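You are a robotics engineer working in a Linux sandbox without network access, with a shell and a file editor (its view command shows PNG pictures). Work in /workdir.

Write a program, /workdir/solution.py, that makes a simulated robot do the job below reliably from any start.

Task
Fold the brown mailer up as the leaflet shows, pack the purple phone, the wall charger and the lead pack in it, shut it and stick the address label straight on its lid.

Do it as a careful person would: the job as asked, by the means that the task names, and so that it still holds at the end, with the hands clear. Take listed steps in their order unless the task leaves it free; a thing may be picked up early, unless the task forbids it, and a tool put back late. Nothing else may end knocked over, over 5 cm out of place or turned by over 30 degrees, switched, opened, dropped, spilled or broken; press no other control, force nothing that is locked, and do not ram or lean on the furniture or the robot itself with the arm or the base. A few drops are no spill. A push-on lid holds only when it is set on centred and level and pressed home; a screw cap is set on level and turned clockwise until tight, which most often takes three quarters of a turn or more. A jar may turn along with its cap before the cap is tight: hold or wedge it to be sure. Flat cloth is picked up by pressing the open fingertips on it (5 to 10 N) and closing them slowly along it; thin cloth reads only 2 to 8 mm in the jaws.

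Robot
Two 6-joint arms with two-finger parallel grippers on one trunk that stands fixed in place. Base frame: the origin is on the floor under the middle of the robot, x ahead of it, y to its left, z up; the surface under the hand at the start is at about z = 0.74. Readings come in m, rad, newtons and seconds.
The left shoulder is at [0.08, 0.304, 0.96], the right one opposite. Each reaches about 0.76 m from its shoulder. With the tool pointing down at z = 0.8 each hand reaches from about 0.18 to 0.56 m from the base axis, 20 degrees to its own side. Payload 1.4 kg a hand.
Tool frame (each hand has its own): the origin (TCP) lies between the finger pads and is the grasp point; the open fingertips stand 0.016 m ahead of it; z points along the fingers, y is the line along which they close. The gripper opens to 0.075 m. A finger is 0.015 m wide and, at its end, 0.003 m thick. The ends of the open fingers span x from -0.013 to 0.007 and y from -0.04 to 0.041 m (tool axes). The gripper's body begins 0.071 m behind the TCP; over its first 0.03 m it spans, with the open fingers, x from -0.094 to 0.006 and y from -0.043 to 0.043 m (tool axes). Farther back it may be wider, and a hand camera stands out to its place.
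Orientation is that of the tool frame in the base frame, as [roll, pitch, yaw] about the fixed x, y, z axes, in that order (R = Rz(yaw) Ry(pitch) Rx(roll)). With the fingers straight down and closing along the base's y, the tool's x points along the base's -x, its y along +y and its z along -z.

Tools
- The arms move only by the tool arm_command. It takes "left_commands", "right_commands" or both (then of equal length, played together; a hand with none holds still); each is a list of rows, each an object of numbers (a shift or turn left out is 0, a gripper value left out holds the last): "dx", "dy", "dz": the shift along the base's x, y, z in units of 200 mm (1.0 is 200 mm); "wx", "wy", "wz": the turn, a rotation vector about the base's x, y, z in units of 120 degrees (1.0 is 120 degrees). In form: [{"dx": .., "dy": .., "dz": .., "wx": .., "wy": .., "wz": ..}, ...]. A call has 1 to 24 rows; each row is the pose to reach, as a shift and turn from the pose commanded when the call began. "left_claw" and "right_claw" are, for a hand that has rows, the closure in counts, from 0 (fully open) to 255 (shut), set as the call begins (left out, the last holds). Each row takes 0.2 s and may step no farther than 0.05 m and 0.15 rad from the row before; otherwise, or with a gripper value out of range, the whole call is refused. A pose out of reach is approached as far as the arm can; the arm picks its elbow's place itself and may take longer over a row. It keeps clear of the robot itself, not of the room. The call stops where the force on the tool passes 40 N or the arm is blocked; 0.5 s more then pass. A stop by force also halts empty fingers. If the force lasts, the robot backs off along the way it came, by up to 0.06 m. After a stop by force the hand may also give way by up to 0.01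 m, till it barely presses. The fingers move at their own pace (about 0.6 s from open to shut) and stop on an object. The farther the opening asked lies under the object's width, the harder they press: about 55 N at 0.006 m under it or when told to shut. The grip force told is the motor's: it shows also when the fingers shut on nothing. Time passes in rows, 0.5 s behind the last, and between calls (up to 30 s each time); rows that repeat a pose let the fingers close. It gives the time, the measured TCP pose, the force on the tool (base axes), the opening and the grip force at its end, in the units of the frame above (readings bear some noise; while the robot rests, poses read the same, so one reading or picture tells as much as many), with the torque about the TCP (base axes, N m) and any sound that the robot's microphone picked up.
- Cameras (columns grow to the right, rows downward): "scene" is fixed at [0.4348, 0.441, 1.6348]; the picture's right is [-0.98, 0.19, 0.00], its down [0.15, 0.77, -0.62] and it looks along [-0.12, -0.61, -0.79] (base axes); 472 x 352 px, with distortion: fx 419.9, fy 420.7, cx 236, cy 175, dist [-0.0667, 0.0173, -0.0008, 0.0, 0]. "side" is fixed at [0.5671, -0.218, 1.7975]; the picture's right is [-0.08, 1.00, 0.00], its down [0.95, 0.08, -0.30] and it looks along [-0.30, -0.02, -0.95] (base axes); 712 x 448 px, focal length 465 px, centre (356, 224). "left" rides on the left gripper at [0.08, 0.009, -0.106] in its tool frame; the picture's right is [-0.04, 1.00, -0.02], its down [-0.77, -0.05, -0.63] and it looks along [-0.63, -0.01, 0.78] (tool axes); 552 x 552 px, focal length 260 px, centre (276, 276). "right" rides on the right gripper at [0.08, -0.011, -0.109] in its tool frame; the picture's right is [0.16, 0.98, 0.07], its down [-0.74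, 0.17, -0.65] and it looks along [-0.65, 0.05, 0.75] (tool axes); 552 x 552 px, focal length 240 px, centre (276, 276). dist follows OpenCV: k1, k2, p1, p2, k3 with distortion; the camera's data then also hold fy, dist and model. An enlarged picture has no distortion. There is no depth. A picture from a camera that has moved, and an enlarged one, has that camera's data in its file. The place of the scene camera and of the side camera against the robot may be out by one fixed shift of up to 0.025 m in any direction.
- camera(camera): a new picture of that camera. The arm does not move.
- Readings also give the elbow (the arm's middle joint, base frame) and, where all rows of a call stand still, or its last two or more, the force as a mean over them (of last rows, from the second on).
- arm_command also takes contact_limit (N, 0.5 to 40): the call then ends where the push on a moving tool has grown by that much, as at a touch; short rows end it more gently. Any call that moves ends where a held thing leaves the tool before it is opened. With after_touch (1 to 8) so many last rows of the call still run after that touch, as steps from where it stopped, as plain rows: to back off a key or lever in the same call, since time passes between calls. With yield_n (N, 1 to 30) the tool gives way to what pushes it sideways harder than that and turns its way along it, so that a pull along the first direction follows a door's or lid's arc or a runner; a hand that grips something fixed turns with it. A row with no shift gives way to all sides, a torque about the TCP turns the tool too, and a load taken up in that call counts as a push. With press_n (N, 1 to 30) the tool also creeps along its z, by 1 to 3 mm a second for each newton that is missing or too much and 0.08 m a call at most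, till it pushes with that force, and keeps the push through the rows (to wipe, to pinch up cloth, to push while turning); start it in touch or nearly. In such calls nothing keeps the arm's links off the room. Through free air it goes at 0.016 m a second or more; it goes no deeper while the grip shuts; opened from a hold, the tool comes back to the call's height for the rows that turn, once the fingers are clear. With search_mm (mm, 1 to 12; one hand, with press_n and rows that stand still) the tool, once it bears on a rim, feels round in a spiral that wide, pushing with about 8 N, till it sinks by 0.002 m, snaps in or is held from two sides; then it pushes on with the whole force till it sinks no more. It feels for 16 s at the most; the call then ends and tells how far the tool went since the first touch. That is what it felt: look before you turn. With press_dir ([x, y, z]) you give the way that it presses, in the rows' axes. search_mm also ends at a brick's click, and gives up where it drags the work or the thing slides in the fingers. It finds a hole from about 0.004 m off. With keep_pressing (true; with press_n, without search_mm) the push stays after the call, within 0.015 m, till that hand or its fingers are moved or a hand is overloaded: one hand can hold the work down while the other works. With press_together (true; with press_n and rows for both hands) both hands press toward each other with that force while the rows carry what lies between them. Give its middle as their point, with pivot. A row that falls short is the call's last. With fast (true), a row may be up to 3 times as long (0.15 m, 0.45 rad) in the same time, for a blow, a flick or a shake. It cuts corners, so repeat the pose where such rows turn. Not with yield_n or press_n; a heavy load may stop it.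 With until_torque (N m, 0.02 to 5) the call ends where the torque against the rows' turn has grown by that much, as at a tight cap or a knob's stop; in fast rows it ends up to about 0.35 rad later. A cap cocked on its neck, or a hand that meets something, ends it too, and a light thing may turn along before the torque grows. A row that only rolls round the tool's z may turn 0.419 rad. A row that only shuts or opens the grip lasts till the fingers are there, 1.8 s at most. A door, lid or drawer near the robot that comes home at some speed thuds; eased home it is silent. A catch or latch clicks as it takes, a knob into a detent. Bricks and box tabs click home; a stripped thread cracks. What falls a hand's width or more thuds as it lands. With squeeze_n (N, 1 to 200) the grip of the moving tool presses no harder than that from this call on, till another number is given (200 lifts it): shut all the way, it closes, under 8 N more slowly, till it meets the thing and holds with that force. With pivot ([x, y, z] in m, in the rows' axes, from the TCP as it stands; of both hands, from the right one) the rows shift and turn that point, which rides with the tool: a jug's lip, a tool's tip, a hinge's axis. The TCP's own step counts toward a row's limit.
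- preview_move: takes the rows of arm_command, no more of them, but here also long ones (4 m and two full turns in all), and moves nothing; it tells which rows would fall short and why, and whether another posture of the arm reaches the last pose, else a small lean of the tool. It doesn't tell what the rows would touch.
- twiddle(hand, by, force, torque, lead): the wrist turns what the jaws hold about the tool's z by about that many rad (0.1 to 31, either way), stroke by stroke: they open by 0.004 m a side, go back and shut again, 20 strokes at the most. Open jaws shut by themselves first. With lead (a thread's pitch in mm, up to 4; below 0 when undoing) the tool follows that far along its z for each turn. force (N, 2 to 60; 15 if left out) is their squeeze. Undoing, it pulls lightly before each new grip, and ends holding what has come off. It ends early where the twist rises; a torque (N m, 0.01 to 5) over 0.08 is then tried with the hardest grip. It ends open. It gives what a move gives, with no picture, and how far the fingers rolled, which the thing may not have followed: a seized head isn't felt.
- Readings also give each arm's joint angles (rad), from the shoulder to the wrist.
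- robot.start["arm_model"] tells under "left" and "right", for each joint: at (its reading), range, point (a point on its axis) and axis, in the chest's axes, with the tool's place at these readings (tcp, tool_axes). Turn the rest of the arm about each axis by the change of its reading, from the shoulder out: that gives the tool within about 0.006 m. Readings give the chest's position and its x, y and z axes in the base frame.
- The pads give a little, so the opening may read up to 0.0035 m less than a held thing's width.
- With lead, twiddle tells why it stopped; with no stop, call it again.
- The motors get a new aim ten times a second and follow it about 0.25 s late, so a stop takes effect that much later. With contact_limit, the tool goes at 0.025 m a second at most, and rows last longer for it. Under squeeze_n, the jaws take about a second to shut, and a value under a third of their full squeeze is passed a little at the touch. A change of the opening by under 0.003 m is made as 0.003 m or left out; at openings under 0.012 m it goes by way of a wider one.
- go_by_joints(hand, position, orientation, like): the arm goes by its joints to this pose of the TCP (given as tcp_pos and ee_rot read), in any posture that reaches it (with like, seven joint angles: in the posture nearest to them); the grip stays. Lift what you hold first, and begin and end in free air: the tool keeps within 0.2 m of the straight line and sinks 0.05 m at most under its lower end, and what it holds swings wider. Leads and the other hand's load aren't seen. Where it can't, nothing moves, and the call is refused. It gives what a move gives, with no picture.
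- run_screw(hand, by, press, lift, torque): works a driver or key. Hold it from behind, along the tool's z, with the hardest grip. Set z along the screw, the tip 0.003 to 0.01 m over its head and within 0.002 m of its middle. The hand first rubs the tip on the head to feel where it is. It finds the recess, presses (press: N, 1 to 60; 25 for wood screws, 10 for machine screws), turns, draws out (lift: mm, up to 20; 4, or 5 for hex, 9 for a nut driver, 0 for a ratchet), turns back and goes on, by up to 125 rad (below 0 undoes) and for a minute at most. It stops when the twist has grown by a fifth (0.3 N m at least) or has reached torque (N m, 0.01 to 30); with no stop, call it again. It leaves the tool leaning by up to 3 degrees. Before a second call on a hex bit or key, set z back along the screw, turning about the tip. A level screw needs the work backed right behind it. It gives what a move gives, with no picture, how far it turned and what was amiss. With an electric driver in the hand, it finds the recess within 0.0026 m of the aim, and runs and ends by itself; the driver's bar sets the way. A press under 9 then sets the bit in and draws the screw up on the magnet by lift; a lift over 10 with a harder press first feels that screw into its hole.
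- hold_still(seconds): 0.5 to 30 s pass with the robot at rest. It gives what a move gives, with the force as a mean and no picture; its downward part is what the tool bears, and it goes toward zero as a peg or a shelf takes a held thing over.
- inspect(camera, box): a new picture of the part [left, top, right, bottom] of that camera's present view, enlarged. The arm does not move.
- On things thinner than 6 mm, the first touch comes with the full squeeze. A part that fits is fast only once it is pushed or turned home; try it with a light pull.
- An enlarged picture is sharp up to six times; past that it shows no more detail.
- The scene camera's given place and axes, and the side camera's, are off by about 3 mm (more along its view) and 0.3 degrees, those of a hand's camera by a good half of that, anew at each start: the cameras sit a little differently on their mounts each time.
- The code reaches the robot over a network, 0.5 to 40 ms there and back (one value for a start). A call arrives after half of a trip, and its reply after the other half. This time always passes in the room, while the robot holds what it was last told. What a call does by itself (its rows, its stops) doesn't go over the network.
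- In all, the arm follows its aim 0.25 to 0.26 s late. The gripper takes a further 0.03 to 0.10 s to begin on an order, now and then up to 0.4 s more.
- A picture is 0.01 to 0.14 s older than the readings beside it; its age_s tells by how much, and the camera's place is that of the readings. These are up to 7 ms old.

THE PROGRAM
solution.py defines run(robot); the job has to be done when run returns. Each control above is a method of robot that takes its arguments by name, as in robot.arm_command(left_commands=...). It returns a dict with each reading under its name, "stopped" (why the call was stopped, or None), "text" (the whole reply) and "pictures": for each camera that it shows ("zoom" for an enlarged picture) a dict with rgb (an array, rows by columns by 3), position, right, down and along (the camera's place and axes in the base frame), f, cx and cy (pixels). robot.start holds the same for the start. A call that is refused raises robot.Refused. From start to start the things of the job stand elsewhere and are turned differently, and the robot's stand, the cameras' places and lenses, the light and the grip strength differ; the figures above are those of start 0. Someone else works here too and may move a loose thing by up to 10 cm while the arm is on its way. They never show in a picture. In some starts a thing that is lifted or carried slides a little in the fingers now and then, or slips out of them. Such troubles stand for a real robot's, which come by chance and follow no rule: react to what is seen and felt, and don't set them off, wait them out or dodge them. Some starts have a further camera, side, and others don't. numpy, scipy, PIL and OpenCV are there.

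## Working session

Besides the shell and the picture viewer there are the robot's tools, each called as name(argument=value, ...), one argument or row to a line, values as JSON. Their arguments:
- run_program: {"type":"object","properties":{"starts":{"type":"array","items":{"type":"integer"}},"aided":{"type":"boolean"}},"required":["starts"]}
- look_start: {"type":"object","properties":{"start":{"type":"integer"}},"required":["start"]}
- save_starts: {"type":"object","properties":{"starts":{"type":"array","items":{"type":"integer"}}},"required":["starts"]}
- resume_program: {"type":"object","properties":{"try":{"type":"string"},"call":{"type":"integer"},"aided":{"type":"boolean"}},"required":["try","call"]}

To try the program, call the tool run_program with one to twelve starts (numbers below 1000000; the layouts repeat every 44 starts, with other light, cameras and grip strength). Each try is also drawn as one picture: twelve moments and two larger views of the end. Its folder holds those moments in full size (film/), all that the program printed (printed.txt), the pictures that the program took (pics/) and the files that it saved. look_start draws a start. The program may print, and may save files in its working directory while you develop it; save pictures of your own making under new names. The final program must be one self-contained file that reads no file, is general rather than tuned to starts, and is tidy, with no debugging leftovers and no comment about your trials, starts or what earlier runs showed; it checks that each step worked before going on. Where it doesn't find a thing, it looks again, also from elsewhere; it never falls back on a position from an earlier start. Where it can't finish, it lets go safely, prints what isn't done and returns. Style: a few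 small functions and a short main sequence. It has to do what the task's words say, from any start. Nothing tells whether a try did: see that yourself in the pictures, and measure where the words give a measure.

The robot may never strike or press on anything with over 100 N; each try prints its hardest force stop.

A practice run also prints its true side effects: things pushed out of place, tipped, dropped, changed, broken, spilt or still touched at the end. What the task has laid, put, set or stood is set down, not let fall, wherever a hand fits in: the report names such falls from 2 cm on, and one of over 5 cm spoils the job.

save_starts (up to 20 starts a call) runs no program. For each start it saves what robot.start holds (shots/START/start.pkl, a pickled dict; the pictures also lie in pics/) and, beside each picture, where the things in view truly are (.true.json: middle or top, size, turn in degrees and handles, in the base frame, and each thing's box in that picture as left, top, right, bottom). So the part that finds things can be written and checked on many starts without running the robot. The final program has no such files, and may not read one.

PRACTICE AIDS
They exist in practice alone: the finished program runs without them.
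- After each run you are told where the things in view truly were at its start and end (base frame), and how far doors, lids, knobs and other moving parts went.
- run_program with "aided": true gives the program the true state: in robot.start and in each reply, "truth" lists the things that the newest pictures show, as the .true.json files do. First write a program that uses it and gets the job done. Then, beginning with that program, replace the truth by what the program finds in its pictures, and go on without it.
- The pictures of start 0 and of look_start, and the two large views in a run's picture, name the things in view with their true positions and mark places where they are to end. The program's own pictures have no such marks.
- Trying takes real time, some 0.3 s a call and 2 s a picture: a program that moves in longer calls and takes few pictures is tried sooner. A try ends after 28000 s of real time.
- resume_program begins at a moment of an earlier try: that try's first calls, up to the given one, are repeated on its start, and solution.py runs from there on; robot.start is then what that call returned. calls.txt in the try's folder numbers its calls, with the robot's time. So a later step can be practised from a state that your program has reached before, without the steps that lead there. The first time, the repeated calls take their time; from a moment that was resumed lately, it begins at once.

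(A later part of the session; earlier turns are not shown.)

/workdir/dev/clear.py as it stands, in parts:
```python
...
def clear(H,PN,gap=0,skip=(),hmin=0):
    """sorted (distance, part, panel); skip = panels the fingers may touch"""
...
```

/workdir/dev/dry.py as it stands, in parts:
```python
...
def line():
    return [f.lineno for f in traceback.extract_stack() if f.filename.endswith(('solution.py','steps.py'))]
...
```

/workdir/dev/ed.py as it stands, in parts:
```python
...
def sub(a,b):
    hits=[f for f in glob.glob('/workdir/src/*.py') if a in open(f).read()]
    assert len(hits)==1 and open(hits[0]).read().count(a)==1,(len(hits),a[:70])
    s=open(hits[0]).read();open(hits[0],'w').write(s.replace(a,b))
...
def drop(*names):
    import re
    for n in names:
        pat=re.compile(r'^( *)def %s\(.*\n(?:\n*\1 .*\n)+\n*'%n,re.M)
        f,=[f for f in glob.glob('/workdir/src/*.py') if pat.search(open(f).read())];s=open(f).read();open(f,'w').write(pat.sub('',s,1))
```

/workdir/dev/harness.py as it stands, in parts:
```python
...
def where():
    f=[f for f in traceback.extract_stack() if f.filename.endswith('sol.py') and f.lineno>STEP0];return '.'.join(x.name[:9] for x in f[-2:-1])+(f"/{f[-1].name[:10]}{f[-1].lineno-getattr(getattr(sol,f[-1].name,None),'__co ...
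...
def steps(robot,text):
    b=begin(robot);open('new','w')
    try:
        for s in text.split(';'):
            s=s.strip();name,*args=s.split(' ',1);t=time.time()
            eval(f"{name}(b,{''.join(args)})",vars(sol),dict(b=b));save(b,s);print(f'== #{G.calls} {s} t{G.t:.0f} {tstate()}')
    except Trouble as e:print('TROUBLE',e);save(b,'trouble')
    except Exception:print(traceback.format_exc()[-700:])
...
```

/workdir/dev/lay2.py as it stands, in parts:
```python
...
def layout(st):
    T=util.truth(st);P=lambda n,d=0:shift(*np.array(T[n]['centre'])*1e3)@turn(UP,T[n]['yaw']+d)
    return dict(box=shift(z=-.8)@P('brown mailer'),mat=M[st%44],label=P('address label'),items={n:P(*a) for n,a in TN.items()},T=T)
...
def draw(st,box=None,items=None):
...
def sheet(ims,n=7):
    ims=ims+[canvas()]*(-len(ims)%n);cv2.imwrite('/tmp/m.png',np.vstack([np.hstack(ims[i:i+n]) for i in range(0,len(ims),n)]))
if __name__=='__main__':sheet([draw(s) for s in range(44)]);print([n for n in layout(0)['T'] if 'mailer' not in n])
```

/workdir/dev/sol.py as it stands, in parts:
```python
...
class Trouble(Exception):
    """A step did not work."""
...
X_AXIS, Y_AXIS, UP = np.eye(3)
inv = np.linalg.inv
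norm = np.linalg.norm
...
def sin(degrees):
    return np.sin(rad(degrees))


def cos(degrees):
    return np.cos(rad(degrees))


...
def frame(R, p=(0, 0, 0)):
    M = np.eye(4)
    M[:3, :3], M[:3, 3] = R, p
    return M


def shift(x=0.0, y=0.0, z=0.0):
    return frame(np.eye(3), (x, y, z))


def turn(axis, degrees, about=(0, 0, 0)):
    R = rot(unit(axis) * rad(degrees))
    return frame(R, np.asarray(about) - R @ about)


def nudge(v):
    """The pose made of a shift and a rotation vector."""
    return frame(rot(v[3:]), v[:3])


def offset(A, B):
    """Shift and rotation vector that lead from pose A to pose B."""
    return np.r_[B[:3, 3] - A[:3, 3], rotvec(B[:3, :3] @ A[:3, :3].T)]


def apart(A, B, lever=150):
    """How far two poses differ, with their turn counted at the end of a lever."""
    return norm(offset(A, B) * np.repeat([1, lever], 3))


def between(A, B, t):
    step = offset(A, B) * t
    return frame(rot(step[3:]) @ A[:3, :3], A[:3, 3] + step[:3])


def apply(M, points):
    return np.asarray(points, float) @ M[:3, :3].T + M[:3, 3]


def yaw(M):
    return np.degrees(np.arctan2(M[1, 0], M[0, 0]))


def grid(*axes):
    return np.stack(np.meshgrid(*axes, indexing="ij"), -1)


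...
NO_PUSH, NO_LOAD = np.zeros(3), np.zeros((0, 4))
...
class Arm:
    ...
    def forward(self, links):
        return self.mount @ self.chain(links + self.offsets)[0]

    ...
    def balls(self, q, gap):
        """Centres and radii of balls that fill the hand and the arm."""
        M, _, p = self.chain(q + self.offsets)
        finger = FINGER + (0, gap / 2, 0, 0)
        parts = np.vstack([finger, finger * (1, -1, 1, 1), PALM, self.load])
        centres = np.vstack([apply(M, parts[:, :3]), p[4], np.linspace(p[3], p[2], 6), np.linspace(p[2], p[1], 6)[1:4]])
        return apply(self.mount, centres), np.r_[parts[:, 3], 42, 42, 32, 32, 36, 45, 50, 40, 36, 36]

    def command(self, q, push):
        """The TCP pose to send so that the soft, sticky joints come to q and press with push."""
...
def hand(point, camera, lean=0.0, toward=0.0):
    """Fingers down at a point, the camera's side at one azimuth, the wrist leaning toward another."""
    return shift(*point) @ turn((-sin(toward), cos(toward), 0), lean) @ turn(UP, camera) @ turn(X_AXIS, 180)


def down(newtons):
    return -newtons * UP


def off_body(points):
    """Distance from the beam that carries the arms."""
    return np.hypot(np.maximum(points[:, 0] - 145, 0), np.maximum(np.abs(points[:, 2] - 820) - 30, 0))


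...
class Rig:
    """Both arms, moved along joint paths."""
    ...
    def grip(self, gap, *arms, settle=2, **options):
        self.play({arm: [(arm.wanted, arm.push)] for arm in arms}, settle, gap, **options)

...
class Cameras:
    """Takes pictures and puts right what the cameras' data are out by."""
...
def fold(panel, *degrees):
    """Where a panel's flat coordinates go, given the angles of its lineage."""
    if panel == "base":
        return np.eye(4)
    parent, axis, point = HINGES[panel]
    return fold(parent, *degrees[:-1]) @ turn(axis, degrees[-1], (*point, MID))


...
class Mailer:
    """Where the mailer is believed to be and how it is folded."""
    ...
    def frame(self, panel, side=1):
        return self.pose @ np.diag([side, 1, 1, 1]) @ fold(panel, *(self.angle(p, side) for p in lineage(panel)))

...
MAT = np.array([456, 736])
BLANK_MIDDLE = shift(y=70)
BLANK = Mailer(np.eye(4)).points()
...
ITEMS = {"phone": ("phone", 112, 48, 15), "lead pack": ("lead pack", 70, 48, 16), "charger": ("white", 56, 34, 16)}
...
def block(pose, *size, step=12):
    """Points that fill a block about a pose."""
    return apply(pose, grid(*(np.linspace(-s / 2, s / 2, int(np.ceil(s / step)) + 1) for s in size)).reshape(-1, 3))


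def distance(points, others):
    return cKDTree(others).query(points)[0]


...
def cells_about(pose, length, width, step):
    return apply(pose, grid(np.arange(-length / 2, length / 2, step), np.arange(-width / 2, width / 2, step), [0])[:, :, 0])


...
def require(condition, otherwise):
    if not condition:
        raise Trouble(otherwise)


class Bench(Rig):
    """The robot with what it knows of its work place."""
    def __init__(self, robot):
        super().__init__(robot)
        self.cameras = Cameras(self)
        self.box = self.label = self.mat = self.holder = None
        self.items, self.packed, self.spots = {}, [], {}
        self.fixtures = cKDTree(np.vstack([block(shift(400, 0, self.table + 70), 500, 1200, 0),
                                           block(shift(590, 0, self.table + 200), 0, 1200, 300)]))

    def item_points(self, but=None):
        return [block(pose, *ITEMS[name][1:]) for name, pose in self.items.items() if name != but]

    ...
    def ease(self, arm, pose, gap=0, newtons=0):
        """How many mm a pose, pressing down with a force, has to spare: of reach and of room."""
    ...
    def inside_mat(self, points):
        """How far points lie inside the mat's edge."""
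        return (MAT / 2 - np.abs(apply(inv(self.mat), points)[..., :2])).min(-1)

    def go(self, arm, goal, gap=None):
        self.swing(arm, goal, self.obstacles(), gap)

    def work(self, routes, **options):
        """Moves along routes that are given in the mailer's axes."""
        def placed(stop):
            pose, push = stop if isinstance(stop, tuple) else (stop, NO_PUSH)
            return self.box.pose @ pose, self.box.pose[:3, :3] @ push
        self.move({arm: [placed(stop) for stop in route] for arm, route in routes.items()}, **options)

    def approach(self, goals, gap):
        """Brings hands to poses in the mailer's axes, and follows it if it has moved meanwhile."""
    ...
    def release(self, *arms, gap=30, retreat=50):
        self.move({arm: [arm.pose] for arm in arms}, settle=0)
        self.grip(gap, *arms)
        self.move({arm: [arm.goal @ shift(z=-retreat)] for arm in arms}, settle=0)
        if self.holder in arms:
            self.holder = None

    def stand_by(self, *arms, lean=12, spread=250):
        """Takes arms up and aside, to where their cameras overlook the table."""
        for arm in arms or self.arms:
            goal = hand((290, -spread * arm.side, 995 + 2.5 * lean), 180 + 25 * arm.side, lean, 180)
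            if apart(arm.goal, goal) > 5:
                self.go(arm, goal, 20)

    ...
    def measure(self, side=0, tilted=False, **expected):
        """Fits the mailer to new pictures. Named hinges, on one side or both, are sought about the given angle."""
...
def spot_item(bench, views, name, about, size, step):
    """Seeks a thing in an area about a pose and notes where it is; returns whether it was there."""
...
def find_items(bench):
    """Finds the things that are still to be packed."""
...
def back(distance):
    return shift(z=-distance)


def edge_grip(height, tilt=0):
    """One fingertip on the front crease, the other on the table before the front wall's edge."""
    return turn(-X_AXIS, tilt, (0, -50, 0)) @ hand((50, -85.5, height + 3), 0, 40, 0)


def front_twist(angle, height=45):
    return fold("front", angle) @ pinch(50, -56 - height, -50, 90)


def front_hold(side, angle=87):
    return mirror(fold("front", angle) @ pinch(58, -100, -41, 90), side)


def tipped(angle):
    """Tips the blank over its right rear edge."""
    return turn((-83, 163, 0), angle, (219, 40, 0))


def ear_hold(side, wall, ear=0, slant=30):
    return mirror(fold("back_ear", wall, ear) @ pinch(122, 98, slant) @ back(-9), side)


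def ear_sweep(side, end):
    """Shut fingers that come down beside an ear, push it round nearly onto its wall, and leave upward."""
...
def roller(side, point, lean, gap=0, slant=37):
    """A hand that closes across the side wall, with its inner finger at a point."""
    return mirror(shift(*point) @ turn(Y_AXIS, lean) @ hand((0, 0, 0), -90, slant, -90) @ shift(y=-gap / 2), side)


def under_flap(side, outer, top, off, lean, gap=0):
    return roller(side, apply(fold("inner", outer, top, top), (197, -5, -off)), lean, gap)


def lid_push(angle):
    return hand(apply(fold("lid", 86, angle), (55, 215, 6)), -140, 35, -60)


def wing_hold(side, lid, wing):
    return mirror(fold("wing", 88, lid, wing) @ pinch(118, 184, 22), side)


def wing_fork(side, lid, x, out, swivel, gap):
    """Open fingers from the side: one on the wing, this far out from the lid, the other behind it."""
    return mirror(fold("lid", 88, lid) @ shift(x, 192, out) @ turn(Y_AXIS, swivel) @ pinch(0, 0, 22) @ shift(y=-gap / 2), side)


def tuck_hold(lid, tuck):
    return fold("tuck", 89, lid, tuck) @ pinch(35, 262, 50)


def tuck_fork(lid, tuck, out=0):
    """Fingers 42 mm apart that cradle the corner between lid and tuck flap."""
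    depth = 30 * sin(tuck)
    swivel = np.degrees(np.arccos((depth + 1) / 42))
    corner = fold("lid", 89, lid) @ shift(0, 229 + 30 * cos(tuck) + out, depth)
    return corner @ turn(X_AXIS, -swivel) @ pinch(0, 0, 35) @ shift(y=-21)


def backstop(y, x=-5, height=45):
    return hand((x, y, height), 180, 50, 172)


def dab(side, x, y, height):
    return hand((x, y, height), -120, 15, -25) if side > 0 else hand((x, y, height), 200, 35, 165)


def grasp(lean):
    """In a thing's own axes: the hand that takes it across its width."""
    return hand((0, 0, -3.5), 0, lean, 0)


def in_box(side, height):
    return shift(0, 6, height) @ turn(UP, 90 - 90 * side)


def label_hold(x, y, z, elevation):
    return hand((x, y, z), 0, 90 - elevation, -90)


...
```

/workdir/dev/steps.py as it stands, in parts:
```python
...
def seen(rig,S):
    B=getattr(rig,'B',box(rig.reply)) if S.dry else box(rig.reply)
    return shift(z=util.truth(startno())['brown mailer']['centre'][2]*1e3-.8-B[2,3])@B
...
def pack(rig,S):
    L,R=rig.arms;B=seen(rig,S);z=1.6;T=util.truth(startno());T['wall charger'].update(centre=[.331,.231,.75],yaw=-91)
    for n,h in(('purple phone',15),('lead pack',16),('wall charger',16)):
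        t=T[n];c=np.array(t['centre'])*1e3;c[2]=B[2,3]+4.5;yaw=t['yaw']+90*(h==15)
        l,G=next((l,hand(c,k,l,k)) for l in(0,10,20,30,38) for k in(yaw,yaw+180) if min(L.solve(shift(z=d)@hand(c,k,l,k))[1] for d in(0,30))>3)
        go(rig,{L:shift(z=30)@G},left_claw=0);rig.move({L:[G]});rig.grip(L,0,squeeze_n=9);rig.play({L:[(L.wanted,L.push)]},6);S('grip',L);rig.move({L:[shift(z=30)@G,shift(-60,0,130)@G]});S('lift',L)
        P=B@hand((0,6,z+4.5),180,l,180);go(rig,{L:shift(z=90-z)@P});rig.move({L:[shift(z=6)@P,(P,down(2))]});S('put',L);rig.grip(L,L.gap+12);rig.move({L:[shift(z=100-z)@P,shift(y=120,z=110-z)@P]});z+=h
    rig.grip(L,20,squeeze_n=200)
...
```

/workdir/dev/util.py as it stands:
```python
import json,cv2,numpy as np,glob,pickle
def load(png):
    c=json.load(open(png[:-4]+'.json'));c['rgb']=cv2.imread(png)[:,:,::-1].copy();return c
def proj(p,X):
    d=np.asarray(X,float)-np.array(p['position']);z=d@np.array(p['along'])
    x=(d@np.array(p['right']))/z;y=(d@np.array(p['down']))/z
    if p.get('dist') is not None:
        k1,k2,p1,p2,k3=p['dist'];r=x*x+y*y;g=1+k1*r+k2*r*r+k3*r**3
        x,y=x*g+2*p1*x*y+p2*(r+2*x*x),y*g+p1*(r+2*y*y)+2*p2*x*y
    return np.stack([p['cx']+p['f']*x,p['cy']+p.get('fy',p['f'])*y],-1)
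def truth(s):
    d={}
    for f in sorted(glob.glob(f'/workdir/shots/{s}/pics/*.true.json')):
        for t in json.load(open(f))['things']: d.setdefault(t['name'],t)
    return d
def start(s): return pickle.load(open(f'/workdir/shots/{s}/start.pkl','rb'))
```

```bash
cd /workdir && cat > src/90_things.py <<'E'
# ---------------------------------------------------------------- moving the things to pack

HOVER = shift(z=35)
UPRIGHT, ANY_LEAN = (0, -10, 10, -20, 20), (0, -10, 10, -20, 20, 30, 38)


def azimuth(v):
    return np.degrees(np.arctan2(v[1], v[0]))


def reaches(bench, arm, pose, least=2):
    return min(bench.ease(arm, pose, 75), bench.ease(arm, HOVER @ pose, 75)) > least


def grasps(bench, name, leans):
    """Ways to take a thing: the arm, its lean, and the thing's pose once the fingers have squared it."""
    ways = product((0, 180, 18, -18, 162, 198), leans, bench.arms)
    ways = [(arm, lean, bench.items[name] @ turn(UP, angle)) for angle, lean, arm in ways]
    return [(arm, lean, pose) for arm, lean, pose in ways if reaches(bench, arm, pose @ grasp(lean))]


def has_stayed(bench, name):
    """Looks at a thing from close by; if it is gone from there, seeks it anew."""
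    before = bench.items[name]
    views = bench.cameras.views(block(before, 340, 340, 0))
    if not spot_item(bench, views, name, before, (340, 340), 2):
        find_items(bench)
    bench.items[name] = min((bench.items[name] @ turn(UP, a) for a in (0, 180)), key=lambda pose: apart(before, pose))
    return apart(before, bench.items[name], 40) < 8


def carry(bench, name, arm, lean, pose, place, rise=HOVER):
    """Takes a thing and sets it down at a place; returns whether it got there."""
    width, angle = ITEMS[name][2], inv(bench.items[name]) @ pose
    bench.stand_by(bench.arm(-arm.side))
    bench.go(arm, HOVER @ pose @ grasp(lean), 75)
    if not has_stayed(bench, name):
        return False
    hold = bench.items.pop(name) @ angle @ grasp(lean)
    bench.move({arm: [hold]})
    bench.grip(0, arm, settle=8, squeeze_n=9)
    arm.load = np.insert(block(inv(grasp(lean)), ITEMS[name][1] - 16, width - 16, 0, step=32), 3, 9, 1)
    bench.move({arm: [HOVER @ hold]}, settle=0)
    if arm.gap > width - 10:
        bench.go(arm, rise @ place @ grasp(lean))
        bench.move({arm: [shift(z=6) @ place @ grasp(lean), (place @ grasp(lean), down(2))]})
    arrived, arm.load = arm.gap > width - 10, NO_LOAD
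    bench.grip(arm.gap + 14, arm, squeeze_n=200)
    bench.move({arm: [rise @ arm.goal]}, settle=0)
    bench.items[name] = place
    if not arrived:
        find_items(bench)
    return arrived


def rake(bench, name):
    """Pulls a thing that is too far to take toward an arm, with the fingertips over its far edge."""
    def stroke(arm, angle, lean):
        pose = bench.items[name] @ turn(UP, angle)
        edge = apply(pose, (-ITEMS[name][2 if angle % 180 else 1] / 2 - 14, 0, 0))
        toward = azimuth(arm.points[0] - edge)
        start = hand(edge, toward + 90 * arm.side, lean, toward)
        return start, min(bench.ease(arm, start, 0, 2), 3) + 20 * cos(toward - yaw(pose)) - lean / 10, pose[:3, 0]

    way = max(product(bench.arms, (0, 90, 180, 270), (30, 40, 50, 58)), key=lambda way: stroke(*way)[1])
    bench.stand_by(bench.arm(-way[0].side))
    bench.go(way[0], HOVER @ stroke(*way)[0], 0)
    if has_stayed(bench, name):
        start, _, direction = stroke(*way)
        end = shift(*110 * direction) @ start
        bench.move({way[0]: [(start, down(2)), (end, down(2)), HOVER @ end]}, speed=50)
        bench.items[name] = shift(*95 * direction) @ bench.items[name]
        has_stayed(bench, name)


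def free_places(bench, name, needed):
    """Places on the mat for a thing, the roomiest and nearest first."""
    outline = block(np.eye(4), *ITEMS[name][1:3], 0, step=30)
    spots = cells_about(bench.mat @ shift(z=8), *MAT, 24).reshape(-1, 3)
    places = [shift(*spot) @ turn(UP, angle) for spot in spots for angle in range(60, 301, 30)]
    points = np.array([apply(place, outline) for place in places])
    taken = np.vstack([needed, bench.fixtures.data, *bench.item_points(but=name)])
    room = np.minimum(distance(points, taken), 2 * bench.inside_mat(points)).min(1)
    ways = norm(points.mean(1) - bench.items[name][:3, 3], axis=1)
    return [places[i] for i in np.argsort(ways / 30 - np.minimum(room, 45)) if room[i] > 12]


def park(bench, name, needed):
    """Leaves a thing where it is easy to take, and clear of the points that the work needs."""
    for _ in range(7):
        room = distance(block(bench.items[name], *ITEMS[name][1:3], 0), needed).min()
        if room > 25 and grasps(bench, name, UPRIGHT):
            return
        ways = grasps(bench, name, ANY_LEAN)
        if not ways:
            rake(bench, name)
            continue
        moves = ((*way, place) for place in free_places(bench, name, needed) for arm in {way[0] for way in ways}
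                 if reaches(bench, arm, place @ grasp(0), 12)
                 for way in ways if way[0] is arm and reaches(bench, arm, place @ grasp(way[1])))
        move = next(moves, None)
        require(move, f"there is no room to put the {name} aside")
        if carry(bench, name, *move):
            return
    raise Trouble(f"the {name} could not be put aside")


def pack(bench):
    """Stacks the things in the middle of the mailer."""
    for name in [name for name in ITEMS if name not in bench.packed]:
        for _ in range(4):
            if not grasps(bench, name, UPRIGHT):
                park(bench, name, block(bench.box.pose @ shift(y=50), 330, 330, 0))
            bench.measure()
            height = 2 + sum(ITEMS[other][3] for other in bench.packed)
            arm, lean, pose = grasps(bench, name, UPRIGHT)[0]
            if carry(bench, name, arm, lean, pose, bench.box.pose @ in_box(arm.side, height + 8), shift(z=90 - height)):
                bench.packed.append(name)
                del bench.items[name]
                break
        require(name in bench.packed, f"the {name} is not packed")


# ---------------------------------------------------------------- sliding the flat blank

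HANDLES = np.vstack([grid(np.linspace(-190, 190, 7), (-30, 30), [0]).reshape(-1, 3),
                     grid((-60, 60), (-90, 90, 150, 200, 250), [0]).reshape(-1, 3)])


def fingertip(arm, point):
    """Shut fingers on a point, leaning toward the shoulder as far as the reach needs."""
    way = arm.points[0] - point
    return hand(point, azimuth(way) + 90 * arm.side, np.clip((norm(way[:2]) - 380) / 5, 0, 50), azimuth(way))


def slide_route(bench, goal):
    """Poses of the blank on its way to a goal; it is turned where there is room for that."""
    def through(*stops):
        return [between(a, b, t) @ inv(BLANK_MIDDLE) for a, b in zip(stops, stops[1:])
                for t in np.linspace(0, 1, int(apart(a, b) / 35) + 2)[1:]]

    def merit(route):
        points = np.vstack([apply(pose, BLANK[::6]) for pose in route])
        return min(bench.fixtures.query(points, distance_upper_bound=20)[0].min(), 20) - len(route) / 2

    start, end = bench.box.pose @ BLANK_MIDDLE, goal @ BLANK_MIDDLE
    places = grid(range(290, 460, 30), range(-180, 181, 40), [bench.table]).reshape(-1, 3)
    detours = [through(start, frame(start[:3, :3], place), frame(end[:3, :3], place), end)
               for place in places[bench.inside_mat(places) > 110]]
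    return [bench.box.pose] + max([through(start, end)] + detours, key=merit)


def slide_along(bench, route):
    """Presses both hands on the blank and takes it as far along a route as they can."""
    def count(arm, track):
        fine = (bench.inside_mat(point) > 10 and bench.ease(arm, fingertip(arm, point), 0, 7) > 5 for point in track)
        return next((i for i, good in enumerate(fine) if not good), len(track))

    tracks = np.stack([apply(pose, HANDLES) for pose in route], 1)
    gaps = tracks[:, None, :, 1] - tracks[:, :, 1]
    counts = np.minimum.outer(*([count(arm, track) for track in tracks] for arm in bench.arms))
    counts = np.minimum(counts, np.cumprod(gaps > 200, 2).sum(2))
    balance = norm((HANDLES[:, None] + HANDLES) / 2 - (0, 50, 0), axis=2) + np.abs(gaps[..., 0] - 270)
    pair = np.unravel_index((counts - balance / 1000).argmax(), counts.shape)
    require(counts[pair] > 1, "the hands cannot slide the blank")
    poses = {arm: [fingertip(arm, point) for point in tracks[i, :counts[pair]]] for arm, i in zip(bench.arms, pair)}
    for arm in bench.arms:
        bench.go(arm, HOVER @ poses[arm][0], 1)
    bench.measure()
    if apart(bench.box.pose, route[0]) < 15:
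        bench.move({arm: [shift(z=6) @ poses[arm][0]] + [(pose, down(7)) for pose in poses[arm]] for arm in poses}, 50)
        bench.move({arm: [(shift(*offset(arm.pose, arm.goal)[:2]) @ arm.goal, down(7))] for arm in poses}, 40)
        bench.move({arm: [arm.pose, HOVER @ arm.pose] for arm in poses})
        bench.box.pose = route[counts[pair] - 1]
        bench.measure()


def bring_blank(bench):
    """Clears the way, then slides the blank to where its front wall is lifted."""
    goal = bench.spots["front lift"]
    sides = np.vstack([BLANK[BLANK[:, 1] < 160], block(np.eye(4), 510, 40, 0)])
    later = [apply(spot, BLANK if name.endswith("lift") else sides) for name, spot in list(bench.spots.items())[:-2]]
    for attempt in range(10):
        route = slide_route(bench, goal)
        for name in sorted(bench.items, key=lambda name: bench.items[name][0, 3]):
            park(bench, name, np.vstack(later + [apply(pose, BLANK) for pose in route])[::3])
        if apart(bench.box.pose, goal) < 10 + attempt:
            return
        slide_along(bench, route)
    raise Trouble("the blank could not be brought in front of the arms")


E
cat > src/91_walls.py <<'E'
# ---------------------------------------------------------------- front and back wall

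def lift_front_edge(bench):
    """Wedges the front wall between the fingertips, crease to edge, and rolls it up off the table."""
    arm = bench.right
    bench.stand_by(bench.left)
    bench.approach({arm: edge_grip(40)}, 75)
    if bench.box.angle("front") < 7:
        bench.work({arm: [edge_grip(10, -4)]})
        bench.work({arm: [edge_grip(2, -4), (edge_grip(0, -4), down(16))]}, speed=20)
        for tilt in np.arange(-3.6, 3, 0.7):
            bench.work({arm: [(edge_grip(-1, tilt), down(16))]}, gap=72)
            bench.grip(64, arm)
            if arm.squeeze >= 4:
                break
        bench.work({arm: [(edge_grip(-1, tilt + 3), down(16))]}, speed=25, settle=0)
        bench.work({arm: [(edge_grip(-1, a), down(16)) for a in (9, 20, 30, 43)]}, speed=40, settle=6, gap=60)
        bench.grip(75, arm)
        bench.work({arm: [(edge_grip(-1, a), down(8)) for a in (30, 15, 0)]})
    bench.work({arm: [(edge_grip(-1), down(14))]})
    bench.grip(56, arm)
    bench.work({arm: [(edge_grip(-1, a), down(14)) for a in (15, 30, 43)]}, speed=60, settle=4)
    bench.grip(75, arm)
    bench.work({arm: [(edge_grip(-1, 30), down(8)), (edge_grip(-1, 15), down(8)), edge_grip(-1), edge_grip(40)]})
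    bench.measure(front=18)


def crease_front_wall(bench):
    """Scissors the lifted wall upright, then folds it far over, for it springs back."""
    arm = bench.right
    bench.approach({arm: edge_grip(40)}, 75)
    bench.work({arm: [edge_grip(2), (edge_grip(-1), down(8))]})
    for angle in (33, 43, 58, 90):
        gap = 27 * cos(angle) / sin(angle)
        tips = (50, gap / 2 - 56 - 62 * cos(angle), 62 * sin(angle) - 31)
        bench.work({arm: [(hand(tips, 0, 40, 0), down(7))]}, speed=150, gap=gap)
    bench.measure(front=90)
    require(bench.box.angle("front") > 60, "the front wall did not come up")
    bench.box.pose = bench.spots["front crease"]
    bench.work({arm: [(front_twist(a), down(7)) for a in (105, 125, 145)]})
    flattened = shift(z=-3) @ frame(front_twist(145)[:3, :3], front_twist(163)[:3, 3])
    bench.work({arm: [(flattened, down(9))]}, settle=2, gap=7)
    bench.move({arm: [(arm.goal, arm.force * UP)]}, settle=16)
    bench.work({arm: [(front_twist(145), down(6))]})
    bench.grip(0, arm)
    bench.work({arm: [(front_twist(125), down(4)), (front_twist(110), down(4)), front_twist(90)]})
    bench.release(arm)
    bench.measure(front=86)


def raise_front_wall(bench):
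    for _ in range(4):
        if bench.box.angle("front") < 14:
            bring_blank(bench)
            lift_front_edge(bench)
    require(bench.box.angle("front") >= 14, "the front wall could not be lifted")
    if bench.box.angle("front") < 70:
        crease_front_wall(bench)
    require(bench.box.angle("front") >= 70, "the front wall does not stand")


def hold(bench, side, spot):
    """One hand pinches the front wall, takes the mailer to a spot and keeps it down there."""
    arm = bench.arm(side)
    if bench.holder is not arm:
        if bench.holder:
            bench.release(bench.holder)
        wall = front_hold(side, bench.box.angle("front"))
        bench.approach({arm: wall @ back(55)}, 40)
        bench.work({arm: [wall]})
        bench.grip(0, arm)
        bench.holder = arm
    bench.box.pose = bench.spots[spot]
    bench.work({arm: [front_hold(side)]}, speed=50, settle=2)
    bench.work({arm: [(front_hold(side), down(12))]})
    bench.measure(front=87)


def tilt_held(bench, motion, push=NO_PUSH):
    """The holding hand's next stop if it is to move the mailer so."""
    return motion @ inv(bench.box.pose) @ bench.holder.goal, push


def raise_back_wall(bench):
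    """Tips the blank up by its front wall, so that the left hand can take the back wall by its ear."""
    left, right = bench.arms
    if bench.box.angle("back") >= 68:
        return
    hold(bench, 1, "back lift")
    held = inv(bench.box.pose) @ right.goal
    ear = tipped(13) @ ear_hold(-1, 0, 20, -8)
    bench.go(left, bench.box.pose @ ear @ back(60), 60)
    bench.work({right: [tipped(4) @ held, tipped(13) @ held]})
    bench.work({left: [ear]})
    bench.grip(0, left)
    stops = ((10, 30, 25, 5), (5, 60, 18, 22), (0, 90, 0, 30))
    bench.work({right: [tipped(stop[0]) @ held for stop in stops],
                left: [(tipped(stop[0]) @ ear_hold(-1, *stop[1:]), down(4)) for stop in stops]}, speed=70)
    bench.release(right)
    bench.work({right: [shift(150, -30, 80) @ held]}, speed=150)
    bench.measure(back=88)
    require(bench.box.angle("back") > 60, "the back wall did not come up")
    bench.box.pose = bench.spots["back crease"]
    bench.work({left: [(ear_hold(-1, *stop), down(8)) for stop in ((110, -5), (135, -18), (156, -32))]}, settle=18)
    bench.work({left: [(ear_hold(-1, 135, -20), down(7)), (ear_hold(-1, 110, -15), down(4)), ear_hold(-1, 86, 10)]})
    bench.release(left)
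    bench.measure(-1, back=83, back_ear=0, wing=0)
    require(bench.box.angle("back") >= 68, "the back wall does not stand")


# ---------------------------------------------------------------- ears and side walls

def fold_ear(bench, side, panel):
    arm = bench.arm(side)
    there, away = ear_sweep(side, 1 if panel == "back_ear" else -1)
    for _ in range(3):
        if bench.box.angle(panel, side) >= 73:
            return
        bench.go(arm, bench.box.pose @ there[0], 1)
        bench.work({arm: there}, settle=2)
        for _ in range(2):
            bench.move({arm: [(arm.goal, arm.force * (1, 1, 0))]}, settle=10)
        bench.work({arm: away})
        bench.measure(side, **{panel: 85})
    require(bench.box.angle(panel, side) >= 73, f"a {arm.name} ear does not stay in")


def lean_lid_back(bench):
    """Gets the lid's wings out of the side wall's way."""
    if bench.box.angle("back") + bench.box.angle("lid") > 80:
        bench.go(bench.right, bench.box.pose @ lid_push(30), 1)
        bench.work({bench.right: [lid_push(angle) for angle in (0, -20, -38)]}, settle=8)
        bench.work({bench.right: [lid_push(10)]})
        bench.measure(lid=-17)


def raise_side_wall(bench, side, pivot):
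    """Tilts the mailer to get the fingers under its side flap, stands that up and bends its upper half inward."""
    arm, holder = bench.arm(side), bench.holder
    held = inv(bench.box.pose) @ holder.goal
    bench.go(arm, bench.box.pose @ roller(side, (250, -5, 60), 55), 1)
    bench.work({holder: [turn(Y_AXIS, -6.5 * side, (-pivot * side, 0, 0)) @ held]})
    bench.work({arm: [roller(side, (240, -5, 25), 55), roller(side, (195, -5, 14), 55)]})
    bench.work({holder: [(fold("front", -5) @ held, down(12))]})
    bench.work({arm: [under_flap(side, 28, 9, 5, 52), under_flap(side, 50, 7, 5, 35)]})
    bench.work({arm: [under_flap(side, 68, 6, 2, 28, 66), under_flap(side, 88, 8, 2, 25, 66)]}, speed=120, gap=66)
    bench.work({holder: [(fold("front", 4) @ held, down(12))],
                arm: [(under_flap(side, 90, *stop, 66), down(force))
                      for force, stop in enumerate([(14, 2, 22), (28, 1, 15), (38, 0, 8)])]})
    bench.measure(side, outer=90, top=35, inner=35)
    require(bench.box.angle("outer", side) > 70, f"the {arm.name} side wall did not come up")


def hold_back_wall_upright(bench):
    """A leaning back wall would lift its ear into the way of the left inner wall."""
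    left, right = bench.arms
    motion = bench.spots["left roll"] @ inv(bench.box.pose)
    bench.move({arm: [(arm.goal, down(1.2)), (motion @ arm.goal, down(1.2))] for arm in bench.arms}, speed=40, settle=2)
    bench.box.pose = bench.spots["left roll"]
    bench.release(right)
    ear = ear_hold(1, bench.box.angle("back"), 0, 34)
    bench.approach({right: ear @ back(50)}, 45)
    bench.work({right: [ear]})
    bench.grip(0, right)
    upright = frame(ear_hold(1, 95, 0, 34)[:3, :3], ear_hold(1, 90, 0, 34)[:3, 3])
    bench.work({right: [(upright, down(5))]}, speed=30, settle=3)


def roll_in(bench, side):
    """Strokes the inner wall down between the fingers till its tabs click into the base."""
    arm, clicks = bench.arm(side), bench.clicks
    for point, gap, lean, force, slant in (((72, 0, 46), 50, 0, 2, 37), ((78, 6, 38), 32, -3, 3, 40),
                                           ((83, 12, 32), 20, -5, 4, 43), ((86, 16, 26), 13, -5, 6, 45),
                                           ((87, 16, 18), 11, -5, 9, 45), ((88, 16, 10), 10, -3, 14, 45)):
        bench.work({arm: [(roller(side, point, lean, 0, slant), down(force))]}, speed=30, settle=3, gap=gap)
    bench.release(arm, retreat=0)
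    bench.work({arm: [roller(side, (88, 0, 90), 0)]})
    bench.measure(side, outer=90, top=90, inner=90)
    for force in (8, 16):
        if bench.clicks < clicks + 2:
            bench.work({arm: [roller(side, (88.4, 0, 72), 0)]}, settle=3, gap=1)
            bench.work({arm: [(roller(side, (88.4, 0, 65), 0), down(force))]}, speed=20, settle=2)
            bench.work({arm: [roller(side, (88.4, 0, 90), 0)]})
    require(bench.clicks > clicks, f"the {arm.name} side wall did not click in")
    bench.latched.append(side)


def fold_left_side(bench):
    if -1 not in bench.latched:
        hold(bench, 1, "left side")
        fold_ear(bench, -1, "back_ear")
        fold_ear(bench, -1, "front_ear")
        raise_side_wall(bench, -1, 219)
        hold_back_wall_upright(bench)
        roll_in(bench, -1)
        bench.release(bench.right)


def fold_right_side(bench):
    if 1 not in bench.latched:
        hold(bench, -1, "right side")
        fold_ear(bench, 1, "back_ear")
        fold_ear(bench, 1, "front_ear")
        lean_lid_back(bench)
        raise_side_wall(bench, 1, 92)
        roll_in(bench, 1)
        hold(bench, -1, "packing")
        bench.release(bench.left)


E
cat > src/92_lid.py <<'E'
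# ---------------------------------------------------------------- the lid

def both(bench, pose, *stops):
    """The same route, mirrored, for both hands."""
    return {arm: [pose(arm.side, *stop) for stop in stops] for arm in bench.arms}


def twist_wings(bench):
    """Pinches both wings, takes the mailer to its last spot by them, and folds them half way."""
    box = bench.box
    holds = {arm: wing_hold(arm.side, box.angle("lid"), max(box.angle("wing", arm.side), 22)) for arm in bench.arms}
    bench.approach({arm: pose @ back(50) for arm, pose in holds.items()}, 55)
    bench.work({arm: [pose] for arm, pose in holds.items()})
    bench.grip(0, *bench.arms)
    box.pose = bench.spots["lid"]
    bench.work(both(bench, wing_hold, (-20, 22), (-20, 45), (-20, 65), (-20, 89)), settle=12)
    bench.work(both(bench, wing_hold, (-18, 70), (-18, 50)))
    bench.release(*bench.arms, retreat=40)
    bench.measure(lid=-18, wing=47)


def squeeze_wings(bench):
    """Pushes both wings inward and squeezes them nearly onto the lid, so that they spring back square."""
    bench.approach({arm: wing_fork(arm.side, -17, 165, 60, -55, 56) for arm in bench.arms}, 56)
    bench.work(both(bench, wing_fork, (-17, 145, 22, -76, 56)))
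    for gap, force, stops in ((56, 1.3, [(-17, 120, 22, -76), (-15, 100, 30, -76), (-14, 80, 36, -70)]),
                              (56, 1.6, [(-14, 77, 36, -35), (-12, 74, 35, -8)]), (34, 1.6, [(-12, 65, 31, -6)]),
                              (26, 1, [(-12, 57, 24, -5)]), (17, 0, [(-12, 52, 18, -5)])):
        bench.work({arm: [(wing_fork(arm.side, *stop, gap), -arm.side * force * X_AXIS) for stop in stops]
                    for arm in bench.arms}, speed=40, settle=2 if force else 15, gap=gap)
    bench.work(both(bench, wing_fork, (-12, 70, 36, -10, 56), (-12, 120, 36, -15, 56)), speed=40, gap=56)
    bench.measure(wing=87)


def fold_wings(bench):
    def least():
        return min(bench.box.angle("wing", side) for side in (1, -1))

    for _ in range(4):
        if bench.box.angle("lid") > 60 or least() >= 83:
            return
        (twist_wings if least() < 38 else squeeze_wings)(bench)
    require(least() >= 80, "the lid's wings do not stay folded")


def fold_tuck(bench):
    """Creases the tuck flap, and by it brings the lid forward."""
    arm, box = bench.right, bench.box
    if box.angle("lid") > 0 and box.angle("tuck") > 40:
        return
    flap = tuck_hold(box.angle("lid"), max(box.angle("tuck"), 28))
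    bench.approach({bench.left: backstop(85, -150, 75), arm: flap @ back(50)}, 55)
    bench.work({arm: [flap]})
    bench.grip(0, arm)
    bench.work({arm: [(tuck_hold(-24, 65), down(3)), (tuck_hold(-30, 105), down(3))]}, settle=10)
    bench.work({arm: [(tuck_hold(*stop), down(3)) for stop in ((-15, 80), (5, 58), (25, 50))]}, settle=10)
    bench.work({arm: [tuck_hold(10, 55)]})
    bench.release(arm, retreat=45)
    bench.measure(lid=10, tuck=55)
    require(box.angle("lid") > 0 and box.angle("tuck") > 40, "the tuck flap is not folded")


def tuck_in(bench):
    """Steers the tuck flap in behind the front wall while the left hand backs the mailer."""
    left, right = bench.arms
    corner = tuck_fork(bench.box.angle("lid") + 4, 64)
    bench.go(left, bench.box.pose @ backstop(85, -130, 75), 1)
    bench.approach({right: corner @ back(35)}, 42)
    bench.work({right: [corner, (tuck_fork(25, 70), down(1.5)), (tuck_fork(42, 80), down(1.5))]}, speed=40)
    bench.measure(lid=42, tuck=75)
    bench.work({left: [backstop(80), backstop(63)]})
    for lid, tuck, force in ((48, 100, 1), (54, 116, 1.5), (69, 114, 1.5)):
        bench.work({left: [(backstop(61), -force * Y_AXIS)], right: [(tuck_fork(lid, tuck), force * Y_AXIS)]},
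                   speed=30, settle=2)
    bench.work({left: [backstop(63)], right: [tuck_fork(72, 100, 14)]}, speed=30)
    bench.work({left: [backstop(80), backstop(85, -90, 75)],
                right: [shift(z=z) @ tuck_fork(72, 100, 16) for z in (20, 70)]})
    bench.measure(lid=80, tuck=98)


def shut_lid(bench):
    if bench.box.angle("lid") < 65:
        tuck_in(bench)
    for force in (3, 8):
        if 65 <= bench.box.angle("lid") and bench.box.angle("back") + bench.box.angle("lid") < 177:
            bench.approach({bench.right: dab(1, 0, -40, 110)}, 1)
            bench.work({bench.right: [dab(1, 0, -40, 85), (dab(1, 0, -40, 63), down(force))]}, speed=40, settle=3)
            bench.work({bench.right: [dab(1, 0, -40, 110)]})
            bench.measure(lid=90, tuck=90)
    require(bench.box.angle("back") + bench.box.angle("lid") >= 174, "the lid is not shut")


# ---------------------------------------------------------------- the label

def take_label(bench):
    """Pinches the label's overhanging end and lifts it off the feeder; returns the hand's pose in the label's axes."""
    arm = bench.right
    holds = [turn(UP, swing, (0, -30, 0)) @ label_hold(0, -30, 2, elevation)
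             for swing in (0, 20, -20, 40, -40, 60, -60, 80, -80) for elevation in (35, 45)]
    route = [shift(y=-45, z=13), shift(y=-25), np.eye(4), shift(z=48), shift(y=-20, z=88)]
    hold = next((pose for pose in holds if min(bench.ease(arm, bench.label @ stop @ pose, 28) for stop in route) > -5), None)
    require(hold is not None, "the label is out of reach")
    bench.go(arm, bench.label @ route[0] @ hold, 28)
    bench.move({arm: [bench.label @ stop @ hold for stop in route[1:3]]}, speed=40, settle=2)
    bench.grip(0, arm)
    bench.move({arm: [bench.label @ stop @ hold for stop in route[3:]]}, speed=40)
    return hold


def stick_label(bench):
    left, right = bench.arms
    hold = take_label(bench)
    stops = [shift(30, y, z) @ turn(X_AXIS, tilt, (0, -30, 0)) @ hold
             for y, z, tilt in ((15, 138, 3), (15, 103, 3), (6, 88, 5), (1, 74, 5))]
    bench.approach({right: stops[0]}, None)
    bench.work({right: stops[1:]}, speed=40)
    bench.go(left, bench.box.pose @ dab(-1, 10, 25, 100), 1)
    bench.work({left: [dab(-1, 30, 25, 72), (dab(-1, 30, 25, 63), down(5))]}, speed=40, settle=4)
    bench.grip(12, right)
    bench.work({right: [shift(0, -31, 4) @ stops[-1]]}, speed=30)
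    bench.work({right: [shift(90, -31, 50) @ stops[-1]], left: [dab(-1, 30, 25, 80)]})
    for x, y in ((30, -5), (15, -30), (45, -30), (45, 30), (15, 30)):
        bench.work({left: [dab(-1, x, y, 80), (dab(-1, x, y, 63), down(4))]}, speed=50, settle=2)
        bench.work({left: [dab(-1, x, y, 80)]}, settle=0)
    bench.stand_by()


E
./py <<'E'
from ed import *
drop('tilt_held')
sub("self.items, self.packed, self.spots = {}, [], {}","self.items, self.spots, self.packed, self.latched = {}, {}, [], []")
E
cat > dev/dry2.py <<'E'
# kinematic dry run of the built program: ./py dev/dry2.py "steps" starts...
from lay2 import *
import sol,harness,traceback,time,io,contextlib,os
from harness import where
os.chdir('/tmp');seen={};N=[0,0]
def warn(kind,val):
    k=kind+' '+where().split('/')[-1]
    seen[k]=min(val,seen.get(k,999))
def play(self,paths,settle=1,gap=None,**o):
    for a in paths:
        if gap is not None:a.gap=48 if o.get('squeeze_n')==9 else gap
    n=max(map(len,paths.values()));N[0]+=1;N[1]+=.2*(n+settle)+.5
    for i in sorted({*range(0,n,2),n-1}):
        for a,p in paths.items():
            a.command(*p[min(i,len(p)-1)]);a.q=a.wanted
        (c,r),(d,s)=[a.balls(a.q,a.gap) for a in self.arms];D=norm(c[:,None]-d,axis=2)-r[:,None]-s
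        if D.min()<8:warn('HANDS',D.min())
        if min(D[-10:].min(),D[:,-10:].min())<20:warn('ARMS',min(D[-10:].min(),D[:,-10:].min()))
        for a in paths:
            c,r=a.balls(a.aim,a.gap);m=(off_body(c)-r).min()
            if m<16:warn('BEAM'+a.name[0],m)
            c,r=a.balls(a.q,a.gap);m=(self.fixtures.query(c)[0]-r).min()
            if m<2 and 'take_label' not in where():warn('FIX'+a.name[0],m)
            m=(c[:,2]-r-self.table)[20:38].min()
            if m<4:warn('TABLE'+a.name[0],m)
            if self.items and not any(w in where() for w in('carry','rake')):
                m=(distance(c,np.vstack(self.item_points()))-r).min()
                if m<2:warn('ITEM'+a.name[0],m)
    for a in paths:a.aim=a.q
Rig.play=play;Mailer.track=lambda *a:1;Cameras.views=lambda *a:[];harness.keep=lambda *a,**k:0
def dry(st,text):
    l=layout(st);where_is=dict(l['items']);seen.clear();N[:]=0,0;ev=[]
    class Rb:start=util.start(st)
    b=Bench(Rb());sol.find_mat=lambda *a:(1,l['mat']);sol.find_label=lambda *a:(2,l['label']);sol.locate_blank=lambda b:b.stand_by() or l['box']
    for a in b.arms:a.mount=shift(*a.points[0])@nudge(np.r_[0,0,0,0,-.012,0])@shift(*-a.points[0])
    sol.sight_blank=lambda C,n,B:inv(l['box'])@C.pose(n);sol.calibrate=lambda C,s,B:(B,np.zeros(len(s)))
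    def spot(b,v,n,*a):b.items[n]=where_is[n]=b.items.get(n,where_is[n]);return True
    sol.spot_item=spot
    def note(n):
        f=ORIG.setdefault(n,getattr(sol,n))
        def g(*a):
            r=f(*a);where_is.update(b.items);ev.append(n[0] if n!='carry' else a[2].name[0].upper());return r
        g.__code__=g.__code__.replace(co_firstlineno=f.__code__.co_firstlineno);setattr(sol,n,g)
    for n in('rake','carry','slide_along'):note(n)
    for k,v in PATCH.items():setattr(sol,k,v)
    t=time.time();err=''
    try:
        for s in text.split(';'):
            name,*args=s.strip().split(' ',1);eval(f"{name}(b,{''.join(args)})",vars(sol),dict(b=b))
    except Trouble as e:
        f=[x for x in traceback.extract_tb(e.__traceback__) if x.lineno>harness.STEP0][-1];err=f'TROUBLE {e} @{f.name}: {f.line[:60]}'
    except Exception:err=traceback.format_exc()[-500:]
    print(st,f'{time.time()-t:.0f}s {N[0]}c {N[1]:.0f}t',''.join(ev),'; '.join(f'{k} {v:.0f}' for k,v in seen.items()),err,flush=True);return b
ORIG={};PATCH={}
PREP='calibrate_on_blank;map_room;find_items;plan_spots'
ALL=PREP+';raise_front_wall;raise_back_wall;fold_left_side;fold_right_side;pack;fold_wings;fold_tuck;shut_lid;stick_label'
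if __name__=='__main__':
    text=sys.argv[1].replace('PREP',PREP).replace('ALL',ALL)
    from multiprocessing import Pool
    def one(st):b=dry(st,text);return draw(st,b.box,b.items)
    with Pool(2) as p:sheet(p.map(one,[int(a) for a in sys.argv[2:]] or range(44),1))
E
./build; export OMP_NUM_THREADS=1 OPENBLAS_NUM_THREADS=1; sed -i 's,^PYTHONPATH,OMP_NUM_THREADS=1 OPENBLAS_NUM_THREADS=1 PYTHONPATH,' py; ./py dev/dry2.py ALL 4 1
```

```text
4 8s 169c 351t LLsL ITEMl raise_back13 -2; ITEMl raise_back20 -1 TROUBLE the left side wall did not click in @roll_in: require(bench.clicks > clicks, f"the {arm.name} side wall di
1 12s 160c 334t LLs  TROUBLE the left side wall did not click in @roll_in: require(bench.clicks > clicks, f"the {arm.name} side wall di
```

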